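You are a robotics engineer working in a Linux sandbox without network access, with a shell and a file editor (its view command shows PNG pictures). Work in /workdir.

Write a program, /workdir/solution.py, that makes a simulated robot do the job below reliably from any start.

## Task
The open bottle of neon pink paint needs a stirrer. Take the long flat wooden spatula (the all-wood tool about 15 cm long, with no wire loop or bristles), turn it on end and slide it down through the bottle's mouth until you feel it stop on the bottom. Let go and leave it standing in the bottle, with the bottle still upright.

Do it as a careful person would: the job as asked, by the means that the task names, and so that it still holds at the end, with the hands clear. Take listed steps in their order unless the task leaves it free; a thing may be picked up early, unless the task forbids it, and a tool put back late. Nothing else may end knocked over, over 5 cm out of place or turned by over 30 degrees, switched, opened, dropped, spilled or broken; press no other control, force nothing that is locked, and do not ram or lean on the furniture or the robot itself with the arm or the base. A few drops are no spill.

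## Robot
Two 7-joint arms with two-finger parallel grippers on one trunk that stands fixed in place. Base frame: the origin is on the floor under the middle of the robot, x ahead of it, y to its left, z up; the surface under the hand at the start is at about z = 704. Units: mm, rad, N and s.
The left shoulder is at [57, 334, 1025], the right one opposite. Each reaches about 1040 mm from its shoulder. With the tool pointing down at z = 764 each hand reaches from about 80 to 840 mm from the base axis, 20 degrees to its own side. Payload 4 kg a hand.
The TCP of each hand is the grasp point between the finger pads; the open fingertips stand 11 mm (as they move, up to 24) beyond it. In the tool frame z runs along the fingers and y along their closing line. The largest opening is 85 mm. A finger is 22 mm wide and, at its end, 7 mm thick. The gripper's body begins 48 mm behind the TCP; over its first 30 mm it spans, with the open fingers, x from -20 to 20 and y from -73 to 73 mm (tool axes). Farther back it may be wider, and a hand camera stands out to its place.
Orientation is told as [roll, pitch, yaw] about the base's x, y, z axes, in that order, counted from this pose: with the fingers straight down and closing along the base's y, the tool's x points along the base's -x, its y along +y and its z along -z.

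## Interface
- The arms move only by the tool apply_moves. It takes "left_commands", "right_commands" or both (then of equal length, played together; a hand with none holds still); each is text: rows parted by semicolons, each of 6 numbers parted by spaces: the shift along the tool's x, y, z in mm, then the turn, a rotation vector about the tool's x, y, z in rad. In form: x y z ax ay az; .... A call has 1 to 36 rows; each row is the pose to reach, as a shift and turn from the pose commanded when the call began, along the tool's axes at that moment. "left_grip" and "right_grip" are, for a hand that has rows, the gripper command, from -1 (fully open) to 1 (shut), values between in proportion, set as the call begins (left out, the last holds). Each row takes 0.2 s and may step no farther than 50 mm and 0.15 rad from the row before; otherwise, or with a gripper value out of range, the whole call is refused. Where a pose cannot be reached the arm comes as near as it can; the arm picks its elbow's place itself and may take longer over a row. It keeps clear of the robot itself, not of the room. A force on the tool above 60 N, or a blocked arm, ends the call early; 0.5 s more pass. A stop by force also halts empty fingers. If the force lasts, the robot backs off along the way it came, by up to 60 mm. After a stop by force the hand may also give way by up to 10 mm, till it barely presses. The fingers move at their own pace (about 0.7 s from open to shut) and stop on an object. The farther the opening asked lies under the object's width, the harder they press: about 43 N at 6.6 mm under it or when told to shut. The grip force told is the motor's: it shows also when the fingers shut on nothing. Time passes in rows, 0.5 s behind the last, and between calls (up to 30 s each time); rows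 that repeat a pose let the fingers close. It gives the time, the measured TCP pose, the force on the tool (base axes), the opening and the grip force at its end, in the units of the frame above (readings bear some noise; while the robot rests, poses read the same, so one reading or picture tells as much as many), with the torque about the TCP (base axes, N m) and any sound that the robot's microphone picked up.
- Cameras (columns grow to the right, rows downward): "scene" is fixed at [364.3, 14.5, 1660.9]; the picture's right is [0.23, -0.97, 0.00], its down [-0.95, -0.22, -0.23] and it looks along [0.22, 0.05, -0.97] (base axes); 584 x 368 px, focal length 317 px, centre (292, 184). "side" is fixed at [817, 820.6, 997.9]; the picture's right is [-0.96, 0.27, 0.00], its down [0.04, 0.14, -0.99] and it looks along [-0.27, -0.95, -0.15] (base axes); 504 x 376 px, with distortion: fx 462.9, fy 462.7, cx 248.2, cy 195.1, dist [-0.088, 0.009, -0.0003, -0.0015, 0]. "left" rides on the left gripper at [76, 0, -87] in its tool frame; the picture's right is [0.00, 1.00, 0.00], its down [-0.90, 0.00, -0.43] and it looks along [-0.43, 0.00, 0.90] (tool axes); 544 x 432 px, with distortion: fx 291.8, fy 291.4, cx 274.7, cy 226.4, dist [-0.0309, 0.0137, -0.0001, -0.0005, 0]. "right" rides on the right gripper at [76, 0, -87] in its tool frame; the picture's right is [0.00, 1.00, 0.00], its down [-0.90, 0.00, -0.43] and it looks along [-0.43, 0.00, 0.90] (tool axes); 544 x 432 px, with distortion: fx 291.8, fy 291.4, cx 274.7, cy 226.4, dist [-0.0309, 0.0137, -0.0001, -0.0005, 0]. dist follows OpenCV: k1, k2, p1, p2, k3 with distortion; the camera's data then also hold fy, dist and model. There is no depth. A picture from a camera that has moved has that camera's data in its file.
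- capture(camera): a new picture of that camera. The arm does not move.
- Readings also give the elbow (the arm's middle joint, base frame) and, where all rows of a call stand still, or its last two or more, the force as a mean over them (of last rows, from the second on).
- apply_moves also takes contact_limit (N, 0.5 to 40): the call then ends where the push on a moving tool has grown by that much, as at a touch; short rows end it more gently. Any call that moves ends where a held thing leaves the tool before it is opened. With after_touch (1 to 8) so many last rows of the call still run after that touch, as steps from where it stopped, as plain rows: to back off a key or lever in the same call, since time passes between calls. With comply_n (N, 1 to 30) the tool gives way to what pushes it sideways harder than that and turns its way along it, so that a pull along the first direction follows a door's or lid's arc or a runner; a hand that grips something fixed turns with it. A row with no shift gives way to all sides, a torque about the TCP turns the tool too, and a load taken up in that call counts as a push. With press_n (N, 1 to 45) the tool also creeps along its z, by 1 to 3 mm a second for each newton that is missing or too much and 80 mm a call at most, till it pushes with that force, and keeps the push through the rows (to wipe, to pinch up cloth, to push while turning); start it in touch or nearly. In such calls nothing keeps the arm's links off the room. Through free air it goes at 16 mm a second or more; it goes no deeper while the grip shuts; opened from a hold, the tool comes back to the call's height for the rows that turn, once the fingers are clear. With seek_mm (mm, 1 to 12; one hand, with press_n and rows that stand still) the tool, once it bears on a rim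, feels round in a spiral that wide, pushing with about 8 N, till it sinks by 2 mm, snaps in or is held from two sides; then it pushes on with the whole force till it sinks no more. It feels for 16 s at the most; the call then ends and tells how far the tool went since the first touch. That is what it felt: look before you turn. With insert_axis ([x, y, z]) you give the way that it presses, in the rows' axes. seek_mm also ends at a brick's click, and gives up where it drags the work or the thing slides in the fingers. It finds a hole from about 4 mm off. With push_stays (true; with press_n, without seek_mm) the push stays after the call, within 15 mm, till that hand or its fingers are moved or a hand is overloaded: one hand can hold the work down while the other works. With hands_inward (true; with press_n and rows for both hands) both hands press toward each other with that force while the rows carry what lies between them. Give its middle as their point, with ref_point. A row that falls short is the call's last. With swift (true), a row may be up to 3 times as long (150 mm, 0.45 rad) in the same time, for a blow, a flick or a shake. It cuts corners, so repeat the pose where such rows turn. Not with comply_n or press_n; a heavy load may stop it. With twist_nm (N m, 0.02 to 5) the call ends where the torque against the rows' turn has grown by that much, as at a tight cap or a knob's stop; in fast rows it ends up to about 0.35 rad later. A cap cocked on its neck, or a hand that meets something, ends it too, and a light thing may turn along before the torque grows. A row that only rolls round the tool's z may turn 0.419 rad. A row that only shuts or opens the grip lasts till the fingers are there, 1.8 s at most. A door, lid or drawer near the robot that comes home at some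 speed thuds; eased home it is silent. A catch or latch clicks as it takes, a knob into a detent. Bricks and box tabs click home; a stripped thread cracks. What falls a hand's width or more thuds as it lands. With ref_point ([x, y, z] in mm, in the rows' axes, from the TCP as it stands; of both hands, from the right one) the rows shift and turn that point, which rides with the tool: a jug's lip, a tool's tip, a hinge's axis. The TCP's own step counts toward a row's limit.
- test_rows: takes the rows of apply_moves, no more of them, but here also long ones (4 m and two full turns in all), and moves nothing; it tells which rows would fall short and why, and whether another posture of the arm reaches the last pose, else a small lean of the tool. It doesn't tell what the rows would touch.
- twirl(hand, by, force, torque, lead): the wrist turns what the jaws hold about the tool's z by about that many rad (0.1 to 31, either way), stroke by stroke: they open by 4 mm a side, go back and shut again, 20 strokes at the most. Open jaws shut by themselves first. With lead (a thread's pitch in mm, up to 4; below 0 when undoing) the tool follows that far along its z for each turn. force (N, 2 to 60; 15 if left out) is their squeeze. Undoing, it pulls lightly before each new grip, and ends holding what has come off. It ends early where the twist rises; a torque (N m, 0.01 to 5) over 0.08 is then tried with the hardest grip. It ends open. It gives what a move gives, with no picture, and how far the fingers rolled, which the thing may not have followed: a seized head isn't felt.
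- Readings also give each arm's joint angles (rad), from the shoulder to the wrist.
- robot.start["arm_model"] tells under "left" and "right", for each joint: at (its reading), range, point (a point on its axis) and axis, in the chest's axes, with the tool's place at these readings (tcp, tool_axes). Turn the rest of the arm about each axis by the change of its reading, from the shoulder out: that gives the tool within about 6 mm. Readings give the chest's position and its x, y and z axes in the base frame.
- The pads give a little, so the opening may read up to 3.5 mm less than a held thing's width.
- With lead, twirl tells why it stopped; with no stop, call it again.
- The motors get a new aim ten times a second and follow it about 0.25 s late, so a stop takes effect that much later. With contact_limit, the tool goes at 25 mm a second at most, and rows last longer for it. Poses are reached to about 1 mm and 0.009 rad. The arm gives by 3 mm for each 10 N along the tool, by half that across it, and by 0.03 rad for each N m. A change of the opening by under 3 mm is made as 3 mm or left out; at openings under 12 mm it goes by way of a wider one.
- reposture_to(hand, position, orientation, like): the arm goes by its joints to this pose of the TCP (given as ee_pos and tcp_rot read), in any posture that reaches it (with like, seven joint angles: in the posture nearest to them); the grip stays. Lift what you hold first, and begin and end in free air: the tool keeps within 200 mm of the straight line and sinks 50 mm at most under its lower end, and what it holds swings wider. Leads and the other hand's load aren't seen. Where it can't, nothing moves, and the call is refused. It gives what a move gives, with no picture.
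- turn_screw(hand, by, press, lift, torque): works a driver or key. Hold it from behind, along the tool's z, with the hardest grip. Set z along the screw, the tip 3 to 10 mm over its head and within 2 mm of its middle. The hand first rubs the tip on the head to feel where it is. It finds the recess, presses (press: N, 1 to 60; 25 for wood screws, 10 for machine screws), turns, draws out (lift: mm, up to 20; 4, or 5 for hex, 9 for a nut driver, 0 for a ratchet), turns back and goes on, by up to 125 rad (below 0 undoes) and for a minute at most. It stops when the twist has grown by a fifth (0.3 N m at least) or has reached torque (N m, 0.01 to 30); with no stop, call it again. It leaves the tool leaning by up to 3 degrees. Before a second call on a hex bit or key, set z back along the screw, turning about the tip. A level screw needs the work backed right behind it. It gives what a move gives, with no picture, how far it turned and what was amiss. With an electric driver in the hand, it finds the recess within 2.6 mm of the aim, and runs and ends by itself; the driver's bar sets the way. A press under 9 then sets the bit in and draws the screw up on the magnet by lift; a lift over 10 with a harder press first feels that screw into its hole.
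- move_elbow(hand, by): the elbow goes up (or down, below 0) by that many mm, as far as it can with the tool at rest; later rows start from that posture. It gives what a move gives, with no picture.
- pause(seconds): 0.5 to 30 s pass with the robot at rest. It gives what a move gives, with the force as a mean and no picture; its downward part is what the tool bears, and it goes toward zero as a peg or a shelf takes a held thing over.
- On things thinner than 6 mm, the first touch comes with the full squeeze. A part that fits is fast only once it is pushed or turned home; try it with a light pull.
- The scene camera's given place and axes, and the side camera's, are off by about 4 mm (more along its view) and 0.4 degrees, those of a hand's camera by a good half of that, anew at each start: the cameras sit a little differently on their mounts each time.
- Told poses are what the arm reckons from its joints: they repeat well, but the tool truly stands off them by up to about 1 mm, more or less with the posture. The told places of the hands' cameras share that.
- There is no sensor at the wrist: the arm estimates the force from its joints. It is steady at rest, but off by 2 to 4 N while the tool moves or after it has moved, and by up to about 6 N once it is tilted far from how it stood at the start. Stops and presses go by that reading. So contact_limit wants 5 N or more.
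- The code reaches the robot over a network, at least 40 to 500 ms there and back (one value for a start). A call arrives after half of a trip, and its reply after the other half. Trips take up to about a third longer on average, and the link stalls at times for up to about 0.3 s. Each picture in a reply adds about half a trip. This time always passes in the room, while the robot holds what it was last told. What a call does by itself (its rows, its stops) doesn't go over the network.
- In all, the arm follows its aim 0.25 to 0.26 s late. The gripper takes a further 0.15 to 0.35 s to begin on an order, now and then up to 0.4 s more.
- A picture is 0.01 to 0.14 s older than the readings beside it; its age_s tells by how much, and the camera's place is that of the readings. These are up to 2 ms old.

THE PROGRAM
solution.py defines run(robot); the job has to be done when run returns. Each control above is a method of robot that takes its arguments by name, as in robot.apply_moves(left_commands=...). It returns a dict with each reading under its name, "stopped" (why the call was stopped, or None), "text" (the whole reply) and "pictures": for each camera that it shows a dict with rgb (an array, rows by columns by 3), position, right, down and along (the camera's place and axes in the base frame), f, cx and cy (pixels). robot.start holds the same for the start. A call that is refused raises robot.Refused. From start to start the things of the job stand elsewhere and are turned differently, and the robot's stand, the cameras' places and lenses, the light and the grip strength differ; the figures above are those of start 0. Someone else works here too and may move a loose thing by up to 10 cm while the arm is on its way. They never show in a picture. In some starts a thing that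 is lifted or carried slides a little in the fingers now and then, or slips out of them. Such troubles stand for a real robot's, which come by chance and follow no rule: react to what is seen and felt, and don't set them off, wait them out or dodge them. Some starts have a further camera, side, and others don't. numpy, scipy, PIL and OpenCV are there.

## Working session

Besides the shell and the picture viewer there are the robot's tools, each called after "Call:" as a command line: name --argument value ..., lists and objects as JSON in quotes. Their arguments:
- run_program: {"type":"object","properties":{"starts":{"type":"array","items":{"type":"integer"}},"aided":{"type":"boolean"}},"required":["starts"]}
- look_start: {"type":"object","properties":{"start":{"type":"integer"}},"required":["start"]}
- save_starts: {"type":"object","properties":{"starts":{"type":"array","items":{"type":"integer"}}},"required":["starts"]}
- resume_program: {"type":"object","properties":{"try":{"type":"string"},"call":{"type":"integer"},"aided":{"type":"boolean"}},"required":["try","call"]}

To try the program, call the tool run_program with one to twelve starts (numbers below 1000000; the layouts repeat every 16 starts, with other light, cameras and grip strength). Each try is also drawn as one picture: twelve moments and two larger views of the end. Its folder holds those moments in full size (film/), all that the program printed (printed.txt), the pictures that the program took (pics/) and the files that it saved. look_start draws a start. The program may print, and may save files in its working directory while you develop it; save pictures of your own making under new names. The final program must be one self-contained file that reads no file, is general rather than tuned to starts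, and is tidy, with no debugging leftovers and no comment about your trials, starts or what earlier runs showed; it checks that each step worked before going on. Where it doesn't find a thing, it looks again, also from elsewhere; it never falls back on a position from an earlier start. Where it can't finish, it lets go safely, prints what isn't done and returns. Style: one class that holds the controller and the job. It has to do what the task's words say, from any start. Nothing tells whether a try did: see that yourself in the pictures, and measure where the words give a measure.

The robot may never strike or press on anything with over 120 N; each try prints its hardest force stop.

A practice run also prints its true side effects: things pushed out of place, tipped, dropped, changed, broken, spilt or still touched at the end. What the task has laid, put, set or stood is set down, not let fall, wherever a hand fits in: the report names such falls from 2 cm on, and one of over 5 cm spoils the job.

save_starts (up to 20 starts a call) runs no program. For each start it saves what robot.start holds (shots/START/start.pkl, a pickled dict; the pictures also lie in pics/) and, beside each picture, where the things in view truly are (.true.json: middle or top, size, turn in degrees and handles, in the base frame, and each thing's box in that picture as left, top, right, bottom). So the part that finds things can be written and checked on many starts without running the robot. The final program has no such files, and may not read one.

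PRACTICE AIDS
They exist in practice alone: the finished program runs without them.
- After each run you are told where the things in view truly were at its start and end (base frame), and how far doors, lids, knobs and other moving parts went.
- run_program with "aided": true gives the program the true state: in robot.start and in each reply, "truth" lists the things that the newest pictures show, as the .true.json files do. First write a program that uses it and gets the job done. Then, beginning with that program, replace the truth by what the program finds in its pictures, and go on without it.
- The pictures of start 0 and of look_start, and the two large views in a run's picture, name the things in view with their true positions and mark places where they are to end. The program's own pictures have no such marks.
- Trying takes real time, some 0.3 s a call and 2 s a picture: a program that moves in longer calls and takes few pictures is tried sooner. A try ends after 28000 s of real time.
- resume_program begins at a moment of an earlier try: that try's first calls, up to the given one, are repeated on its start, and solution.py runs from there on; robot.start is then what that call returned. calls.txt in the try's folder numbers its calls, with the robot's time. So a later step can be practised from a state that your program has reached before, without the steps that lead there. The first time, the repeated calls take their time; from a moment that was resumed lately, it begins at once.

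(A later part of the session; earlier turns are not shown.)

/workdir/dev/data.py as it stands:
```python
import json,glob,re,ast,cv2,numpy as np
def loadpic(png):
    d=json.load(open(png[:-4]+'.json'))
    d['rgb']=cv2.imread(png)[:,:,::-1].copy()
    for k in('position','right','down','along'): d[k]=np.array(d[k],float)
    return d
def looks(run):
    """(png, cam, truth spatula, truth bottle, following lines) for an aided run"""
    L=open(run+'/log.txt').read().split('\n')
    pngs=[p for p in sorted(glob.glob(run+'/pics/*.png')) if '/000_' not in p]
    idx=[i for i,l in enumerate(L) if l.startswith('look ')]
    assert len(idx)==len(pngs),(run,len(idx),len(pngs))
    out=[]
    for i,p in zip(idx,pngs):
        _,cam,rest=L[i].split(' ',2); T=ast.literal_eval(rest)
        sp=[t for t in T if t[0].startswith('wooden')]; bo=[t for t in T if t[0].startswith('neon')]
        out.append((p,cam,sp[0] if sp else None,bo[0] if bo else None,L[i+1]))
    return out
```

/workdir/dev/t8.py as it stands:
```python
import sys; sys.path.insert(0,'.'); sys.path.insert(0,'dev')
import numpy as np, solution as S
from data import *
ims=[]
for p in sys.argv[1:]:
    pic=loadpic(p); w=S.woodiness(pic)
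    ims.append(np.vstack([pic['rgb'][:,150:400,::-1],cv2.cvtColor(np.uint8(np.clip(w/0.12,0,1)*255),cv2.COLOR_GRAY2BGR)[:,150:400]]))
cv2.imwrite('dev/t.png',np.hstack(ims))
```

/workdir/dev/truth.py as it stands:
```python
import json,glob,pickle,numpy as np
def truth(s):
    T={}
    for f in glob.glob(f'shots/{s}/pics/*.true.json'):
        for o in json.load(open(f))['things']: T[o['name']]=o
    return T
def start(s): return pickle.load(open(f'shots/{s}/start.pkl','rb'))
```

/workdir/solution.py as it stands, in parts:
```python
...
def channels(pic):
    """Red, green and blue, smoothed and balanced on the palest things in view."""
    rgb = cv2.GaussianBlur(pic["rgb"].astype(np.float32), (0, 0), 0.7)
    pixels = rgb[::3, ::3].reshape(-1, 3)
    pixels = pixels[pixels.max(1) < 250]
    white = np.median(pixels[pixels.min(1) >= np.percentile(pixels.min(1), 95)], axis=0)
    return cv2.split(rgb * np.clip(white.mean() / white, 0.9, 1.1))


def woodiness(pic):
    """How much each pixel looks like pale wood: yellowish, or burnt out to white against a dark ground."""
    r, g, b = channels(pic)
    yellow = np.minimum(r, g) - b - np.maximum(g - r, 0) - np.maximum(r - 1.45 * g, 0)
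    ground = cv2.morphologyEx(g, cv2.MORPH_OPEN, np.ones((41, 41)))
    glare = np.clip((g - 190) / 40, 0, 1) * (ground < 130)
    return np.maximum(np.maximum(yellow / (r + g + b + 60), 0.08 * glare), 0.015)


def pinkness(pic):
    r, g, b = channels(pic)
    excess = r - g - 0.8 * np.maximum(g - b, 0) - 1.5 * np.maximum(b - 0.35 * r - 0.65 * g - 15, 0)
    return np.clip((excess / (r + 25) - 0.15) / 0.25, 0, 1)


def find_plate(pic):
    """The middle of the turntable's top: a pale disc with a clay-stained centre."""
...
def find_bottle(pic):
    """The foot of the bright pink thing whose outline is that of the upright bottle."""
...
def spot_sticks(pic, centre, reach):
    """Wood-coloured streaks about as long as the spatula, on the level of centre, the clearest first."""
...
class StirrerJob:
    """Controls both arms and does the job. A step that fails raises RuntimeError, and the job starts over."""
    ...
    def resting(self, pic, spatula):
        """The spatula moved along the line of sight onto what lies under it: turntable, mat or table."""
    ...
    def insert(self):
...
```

View /workdir/dev/t.png

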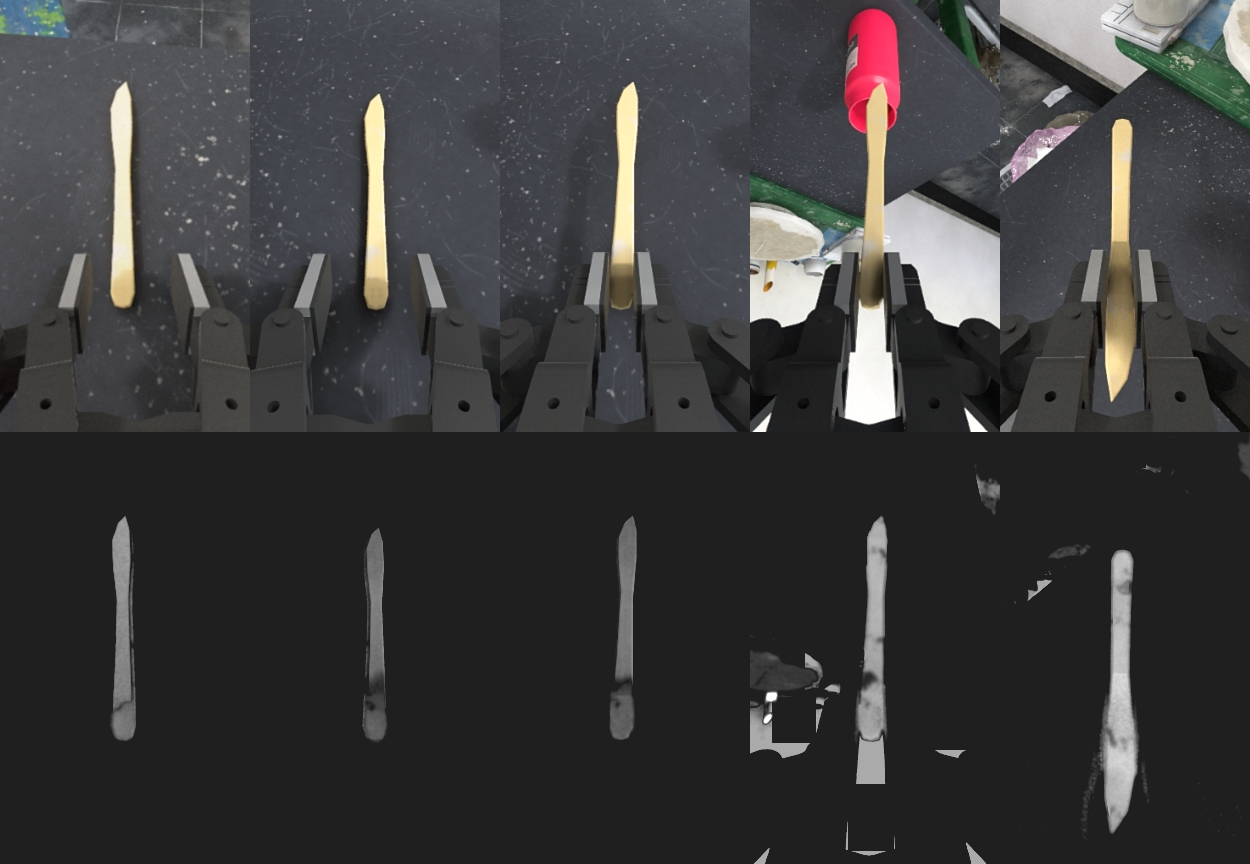

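```bash
cd /workdir && sed -i 's/ \* (ground < 130)$/ * (ground < 130) * (r > b + 12)/; s/np.percentile(pixels.min(1), 95)/np.percentile(pixels.min(1), 88)/' solution.py && python3 dev/t8.py runs/008_start5/pics/035_right.png runs/008_start13/pics/{043,088,140}_left.png runs/008_start3/pics/047_right.png && python3 dev/t7.py 'runs/008_*' | grep z707 | grep -v scene | cut -c1-110
cat > dev/t9.py <<'EOF'
import sys; sys.path.insert(0,'.'); sys.path.insert(0,'dev')
import numpy as np, solution as S
from truth import *
from multiprocessing import Pool
S.log=lambda *a:None
class R: pass
def one(s):
    r=R(); r.start=start(s); job=S.StirrerJob(r); pic=r.start['pictures']['scene']; T=truth(s)
    try: seen={o['name'] for o in json.load(open(f'shots/{s}/pics/000_scene.true.json'))['things']}
    except Exception as e: seen=set()
    job.plate=S.find_plate(pic); b=S.find_bottle(pic); out=f'{s}'
    bt=T.get('neon pink paint bottle')
    out+=' bottle '+('none' if b is None else '%.0f'%np.linalg.norm(b[:2]-bt['centre'][:2]) if bt else '?')+('' if 'neon pink paint bottle' in seen else '(hidden)')
    if job.plate is None: return out+' NO PLATE'
    c=np.array(T['wooden modelling spatula']['centre'])
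    st=[job.resting(pic,k) for k in S.spot_sticks(pic,job.plate+[-150,-50,6],450)]
    st=sorted(st,key=lambda k:k.centre[2]<job.plate[2])
    k=[i for i,q in enumerate(st) if np.linalg.norm(q.centre-c)<25]
    return out+f' plate {job.plate[:2]} rank {k}/{len(st)}'+('' if 'wooden modelling spatula' in seen else '(hidden)')
print(' | '.join(Pool(2).map(one,range(56))))
EOF
time python3 dev/t9.py
```

```text
008_start13/pics/041_left.png z707.0 cam -175 204: [q0.70 dz3 al-1.7 la2.1 dir1] [q0.70 dz3 al-1.7 la2.1 dir1]
008_start13/pics/043_left.png z707.0 cam -96 147: [q0.79 dz1 al-0.5 la1.5 dir1] [q0.79 dz1 al-0.4 la1.5 dir1] 
008_start13/pics/103_left.png z707.0 cam -179 204: [q0.43 dz-4 al-1.0 la3.1 dir1]
008_start13/pics/105_left.png z707.0 cam -97 146: [q0.78 dz1 al-0.3 la1.5 dir1] [q0.69 dz3 al-9.7 la1.6 dir-1]
008_start13/pics/127_left.png z707.0 cam -179 204: [q0.52 dz-10 al3.1 la2.3 dir1]
008_start13/pics/129_left.png z707.0 cam -97 147: [q0.77 dz1 al-0.6 la2.1 dir1] [q0.68 dz2 al-8.8 la2.1 dir-1]
008_start3/pics/070_left.png z707.0 cam -122 226: [q0.68 dz5 al-2.4 la-0.9 dir1]
008_start3/pics/076_left.png z707.0 cam 30 419: [q0.28 dz5 al-78.9 la-4.6 dir-1]
008_start3/pics/081_right.png z707.0 cam 198 418:
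008_start5/pics/032_right.png z707.0 cam -167 213: [q0.61 dz-3 al-1.0 la-4.7 dir1]
008_start5/pics/035_right.png z707.0 cam -85 148: [q0.39 dz-8 al1.7 la-3.6 dir1]
008_start5/pics/045_left.png z707.0 cam -79 420: [q0.43 dz14 al-9.1 la-4.9 dir-1] [q0.46 dz10 al-1.1 la-5.0 di
008_start5/pics/056_right.png z707.0 cam -348 418: [q0.28 dz-34 al0.4 la2.8 dir1]
008_start6/pics/041_left.png z707.0 cam -120 226: [q0.69 dz4 al-0.1 la-0.3 dir1] [q0.69 dz4 al-0.1 la-0.3 dir1
008_start6/pics/053_right.png z707.0 cam 157 212: [q0.70 dz6 al4.6 la-0.5 dir1] [q0.63 dz7 al-3.1 la-0.2 dir-1
008_start6/pics/063_left.png z707.0 cam 79 419: [q0.58 dz0 al1.2 la-1.5 dir1]
008_start6/pics/068_right.png z707.0 cam 309 420: [q0.54 dz14 al7.5 la-0.7 dir1]
0 bottle 0 plate [825. 145.] rank [0]/4 | 1 bottle 2 plate [825. 195.] rank [0]/5 | 2 bottle 3 plate [780. 100.] rank [0]/5 | 3 bottle 5 plate [775. 195.] rank [0]/4 | 4 bottle 3 plate [825. 195.] rank [0]/2 | 5 bottle 6 plate [780. 145.] rank [0]/1 | 6 bottle 2 plate [880.  95.] rank [0]/5 | 7 bottle 7 plate [830. 140.] rank [0]/2 | 8 bottle 5 plate [830.  90.] rank [0]/2 | 9 bottle ?(hidden) plate [780. 135.] rank [0]/4 | 10 bottle 2 plate [830. 195.] rank [0]/4 | 11 bottle 6 plate [780. 150.] rank [0]/4 | 12 bottle 7 plate [820. 150.] rank [0]/5 | 13 bottle 4 plate [875. 100.] rank [0]/3 | 14 bottle 7 plate [820.  95.] rank [0]/4 | 15 bottle 4 plate [835. 200.] rank [0]/3 | 16 bottle 10 plate [835. 145.] rank [0]/3 | 17 bottle 0 plate [830. 195.] rank [0]/3 | 18 bottle 3 plate [780.  95.] rank [0]/3 | 19 bottle 4 plate [780. 195.] rank [0]/5 | 20 bottle ?(hidden) plate [830. 190.] rank [0]/3 | 21 bottle 5 plate [780. 150.] rank [0]/2 | 22 bottle 5 plate [870. 100.] rank [0]/2 | 23 bottle 2 plate [825. 145.] rank [0]/4 | 24 bottle 7 plate [835.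  95.] rank [0]/4 | 25 bottle ?(hidden) plate [785. 150.] rank [0]/2 | 26 bottle 3 plate [820. 195.] rank [0]/4 | 27 bottle 6 plate [775. 145.] rank [0]/4 | 28 bottle 5 plate [825. 150.] rank [0]/3 | 29 bottle 6 plate [880. 100.] rank [0]/5 | 30 bottle 2 plate [825. 100.] rank [0]/4 | 31 bottle 6 plate [825. 200.] rank [0]/5 | 32 bottle ?(hidden) plate [830. 150.] rank [0]/4 | 33 bottle 0 NO PLATE | 34 bottle 1 plate [780.  95.] rank [0]/3 | 35 bottle 5 plate [780. 200.] rank [0]/5 | 36 bottle 4 plate [825. 200.] rank [0]/3 | 37 bottle 7 plate [785. 150.] rank [0]/2 | 38 bottle 2 plate [875. 100.] rank [0]/4 | 39 bottle 9 plate [825. 140.] rank [0]/4 | 40 bottle 7 plate [830.  90.] rank [0]/3 | 41 bottle ?(hidden) plate [770. 150.] rank [0]/4 | 42 bottle 8 plate [825. 200.] rank [0]/3 | 43 bottle ?(hidden) plate [775. 150.] rank [0]/6 | 44 bottle ?(hidden) plate [815. 145.] rank [0]/5 | 45 bottle 4 plate [880.  95.] rank [0]/4 | 46 bottle 4 plate [825.  95.] rank [0]/3 | 47 bottle ?(hidden) plate [835. 205.] rank [0]/4 | 48 bottle 2 plate [825. 140.] rank [0]/6 | 49 bottle 6 plate [825. 200.] rank [0]/3 | 50 bottle 3 plate [770.  95.] rank [0]/3 | 51 bottle 7 plate [775. 205.] rank [0]/4 | 52 bottle 9 plate [820. 190.] rank [0]/3 | 53 bottle ?(hidden) plate [780. 150.] rank [0]/2 | 54 bottle 8 plate [875. 105.] rank [0]/2 | 55 bottle 6 plate [820. 150.] rank [0]/3
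real	0m25.853s
user	0m39.877s
sys	0m10.455s
```

View /workdir/dev/t.png

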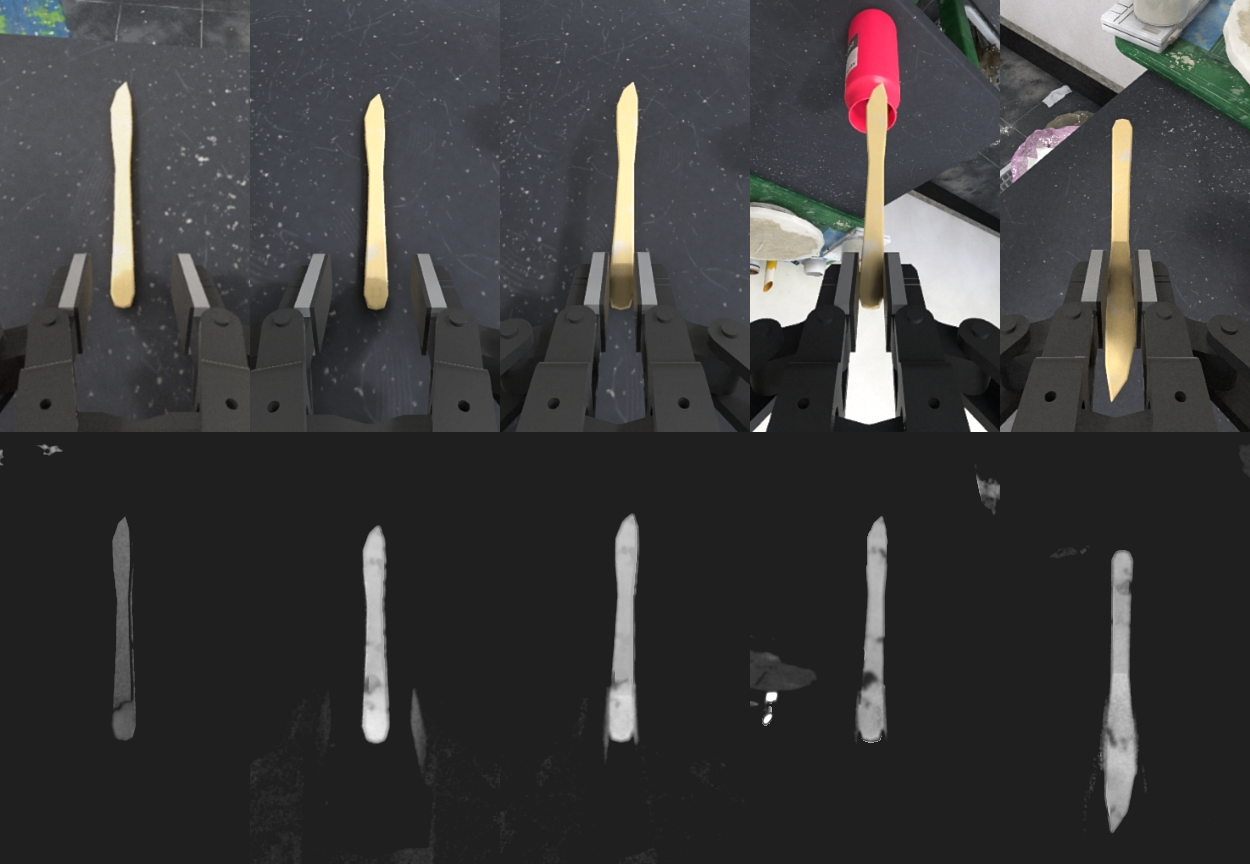

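```bash
cd /workdir && python3 - <<'EOF'
s=open('solution.py').read()
a=s.index('def woodiness'); b=s.index('def pinkness')
s=s[:a]+'''def woodiness(pic):
    """How much each pixel looks like pale wood: yellowish, or nearly burnt out against a dark ground."""
    r, g, b = channels(pic)
    yellow = (np.minimum(r, g) - b - np.maximum(g - r, 0) - np.maximum(r - 1.45 * g, 0)) / (r + g + b + 60)
    r, g, b = cv2.split(cv2.GaussianBlur(pic["rgb"].astype(np.float32), (0, 0), 0.7))
    ground = cv2.morphologyEx(g, cv2.MORPH_OPEN, np.ones((41, 41)))
    glare = np.clip((g - 150) / 50, 0, 1) * np.clip((r - b - 8) / 12, 0, 1) * (ground < 130)
    return np.maximum(np.maximum(yellow, 0.08 * glare), 0.015)


'''+s[b:]
open('solution.py','w').write(s)
EOF
python3 dev/t7.py 'runs/008_*' | grep -v scene | cut -c1-100 | cut -c5-;  python3 dev/t9.py | tr '|' '\n' | grep -v 'rank \[0\]'
```

```text
start1/pics/010_right.png z783.0 cam -180 199: [q0.48 dz6 al-1.6 la0.8 dir1] [q0.18 dz57 al250.1
start1/pics/012_right.png z783.0 cam -120 147: [q0.55 dz9 al-0.8 la0.9 dir1] [q0.21 dz58 al99.6 
start1/pics/015_right.png z783.0 cam -205 203: [q0.49 dz21 al-10.6 la1.1 dir-1] [q0.19 dz61 al98
start10/pics/008_right.png z783.0 cam -149 190: [q0.49 dz5 al-2.3 la-3.1 dir1]
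start10/pics/011_right.png z783.0 cam -69 144: [q0.63 dz2 al-1.7 la-3.5 dir1]
start13/pics/009_right.png z783.0 cam 165 200: [q0.46 dz8 al5.6 la0.4 dir1] [q0.29 dz60 al-218.4
start13/pics/016_right.png z783.0 cam 63 146: [q0.55 dz3 al2.2 la0.1 dir1]
start13/pics/041_left.png z707.0 cam -175 204: [q0.72 dz4 al-1.7 la2.0 dir1] [q0.72 dz4 al-1.7 l
start13/pics/043_left.png z707.0 cam -96 147: [q0.80 dz2 al-0.5 la1.5 dir1] [q0.80 dz2 al-0.5 la
start13/pics/103_left.png z707.0 cam -179 204: [q0.73 dz-2 al-0.1 la2.1 dir1]
start13/pics/105_left.png z707.0 cam -97 146: [q0.79 dz1 al-0.4 la1.4 dir1] [q0.79 dz1 al-0.4 la
start13/pics/127_left.png z707.0 cam -179 204: [q0.74 dz-2 al-0.1 la2.0 dir1] [q0.74 dz-2 al-0.1
start13/pics/129_left.png z707.0 cam -97 147: [q0.79 dz1 al-0.6 la2.0 dir1] [q0.43 dz17 al-59.5 
start3/pics/009_left.png z783.0 cam 180 204: [q0.53 dz8 al5.5 la-0.6 dir1] [q0.46 dz60 al-214.0 
start3/pics/016_left.png z783.0 cam -26 147:
start3/pics/019_left.png z783.0 cam 60 204: [q0.38 dz9 al-2.2 la-0.2 dir-1]
start3/pics/032_right.png z783.0 cam 148 203: [q0.41 dz5 al0.2 la-0.5 dir1] [q0.37 dz61 al-66.8 
start3/pics/035_right.png z783.0 cam 57 146: [q0.58 dz1 al-1.5 la-1.3 dir1]
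start3/pics/070_left.png z707.0 cam -122 226: [q0.70 dz6 al-2.3 la-1.0 dir1] [q0.70 dz6 al-2.3 l
start3/pics/076_left.png z707.0 cam 30 419: [q0.32 dz6 al-79.0 la-4.1 dir-1]
start3/pics/081_right.png z707.0 cam 198 418:
start5/pics/009_left.png z783.0 cam 135 203: [q0.51 dz7 al4.7 la-1.2 dir1] [q0.15 dz57 al-256.2 
start5/pics/012_left.png z783.0 cam 63 147: [q0.60 dz1 al1.4 la-0.7 dir1]
start5/pics/032_right.png z707.0 cam -167 213: [q0.72 dz-0 al-1.0 la-4.1 dir1]
start5/pics/035_right.png z707.0 cam -85 148: [q0.73 dz-4 al1.7 la-3.8 dir1]
start5/pics/045_left.png z707.0 cam -79 420: [q0.50 dz11 al-1.3 la-4.4 dir1] [q0.50 dz10 al-1.3 
start5/pics/056_right.png z707.0 cam -348 418: [q0.31 dz-19 al-33.5 la1.0 dir1]
start6/pics/008_right.png z783.0 cam 170 201: [q0.51 dz3 al5.3 la-0.3 dir1] [q0.44 dz15 al-74.9 
start6/pics/015_right.png z783.0 cam 61 147: [q0.62 dz-2 al-0.3 la-0.1 dir1] [q0.46 dz-11 al-98.
start6/pics/041_left.png z707.0 cam -120 226: [q0.69 dz3 al-0.1 la-0.2 dir1] [q0.39 dz-57 al33.1
start6/pics/053_right.png z707.0 cam 157 212: [q0.73 dz6 al4.7 la-0.6 dir1] [q0.73 dz5 al4.6 la-
start6/pics/063_left.png z707.0 cam 79 419: [q0.66 dz9 al3.9 la-1.5 dir1]
start6/pics/068_right.png z707.0 cam 309 420: [q0.62 dz11 al7.6 la-0.8 dir1]
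0 bottle 0 plate [825. 145.] rank [1]/9 
 26 bottle 3 plate [820. 195.] rank [1]/9 
 29 bottle 6 plate [880. 100.] rank [2]/9 
 33 bottle 0 NO PLATE 
```

```bash
cd /workdir && python3 - <<'EOF'
s=open('solution.py').read()
a=s.index('    ground = cv2.morph'); b=s.index('    return np.maximum(np.maximum(yellow')
s=s[:a]+'''    alone = cv2.blur(np.float32(g > 140), (121, 121)) < 0.27
    glare = np.clip((g - 160) / 50, 0, 1) * np.clip((r - b - 8) / 12, 0, 1) * alone
'''+s[b:]
open('solution.py','w').write(s)
EOF
python3 dev/t7.py 'runs/008_*' | grep -v scene | cut -c1-84 | cut -c5-| grep "z707\|start1/";  python3 dev/t9.py | tr '|' '\n' | grep -v 'rank \[0\]'; python3 dev/t7.py 'runs/008_*' | grep scene
```

```text
start1/pics/010_right.png z783.0 cam -180 199: [q0.48 dz6 al-1.6 la0.8 dir1] [q0
start1/pics/012_right.png z783.0 cam -120 147: [q0.54 dz5 al-0.9 la0.9 dir1] [q0
start1/pics/015_right.png z783.0 cam -205 203: [q0.49 dz6 al-1.8 la0.9 dir1] [q0
start13/pics/041_left.png z707.0 cam -175 204: [q0.72 dz4 al-1.7 la2.0 dir1] [q0
start13/pics/043_left.png z707.0 cam -96 147: [q0.80 dz2 al-0.5 la1.5 dir1] [q0.
start13/pics/103_left.png z707.0 cam -179 204: [q0.71 dz-4 al-0.2 la2.0 dir1]
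start13/pics/105_left.png z707.0 cam -97 146: [q0.79 dz1 al-0.4 la1.4 dir1] [q0.
start13/pics/127_left.png z707.0 cam -179 204: [q0.73 dz-2 al-0.2 la2.0 dir1] [q
start13/pics/129_left.png z707.0 cam -97 147: [q0.78 dz1 al-0.6 la2.0 dir1] [q0.
start3/pics/070_left.png z707.0 cam -122 226: [q0.69 dz6 al-2.4 la-1.0 dir1] [q0
start3/pics/076_left.png z707.0 cam 30 419: [q0.32 dz6 al-79.0 la-4.0 dir-1]
start3/pics/081_right.png z707.0 cam 198 418:
start5/pics/032_right.png z707.0 cam -167 213: [q0.70 dz-2 al-1.0 la-4.1 dir1]
start5/pics/035_right.png z707.0 cam -85 148: [q0.69 dz-16 al12.3 la-3.8 dir1]
start5/pics/045_left.png z707.0 cam -79 420: [q0.49 dz10 al-1.2 la-4.7 dir1]
start5/pics/056_right.png z707.0 cam -348 418: [q0.27 dz-32 al-16.8 la0.7 dir1]
start6/pics/041_left.png z707.0 cam -120 226: [q0.69 dz3 al-0.1 la-0.2 dir1] [q0
start6/pics/053_right.png z707.0 cam 157 212: [q0.72 dz5 al4.6 la-0.5 dir1] [q0.
start6/pics/063_left.png z707.0 cam 79 419: [q0.65 dz7 al3.1 la-1.5 dir1] [q0.47
start6/pics/068_right.png z707.0 cam 309 420: [q0.58 dz12 al7.7 la-0.7 dir1]
 33 bottle 0 NO PLATE 
008_start1/pics/003_scene.png z783.0 scene rank [1] of 4 onplate 1
008_start10/pics/003_scene.png z783.0 scene rank [1] of 3 onplate 1
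008_start10/pics/029_scene.png z707.0 scene rank [1] of 4 onplate 0
008_start10/pics/038_scene.png z707.0 scene rank [1] of 4 onplate 0
008_start10/pics/057_scene.png z707.0 scene rank [1] of 4 onplate 0
008_start10/pics/066_scene.png z707.0 scene rank [1] of 4 onplate 0
008_start13/pics/004_scene.png z783.0 scene rank [1] of 2 onplate 1
008_start3/pics/004_scene.png z783.0 scene rank [1] of 4 onplate 1
008_start3/pics/074_scene.png z707.0 scene rank [0] of 5 onplate 0
008_start5/pics/004_scene.png z783.0 scene rank [0] of 1 onplate 1
008_start5/pics/023_scene.png z707.0 scene rank [0] of 1 onplate 0
008_start6/pics/003_scene.png z783.0 scene rank [1] of 4 onplate 1
008_start6/pics/044_scene.png z707.0 scene rank [0] of 4 onplate 0
```

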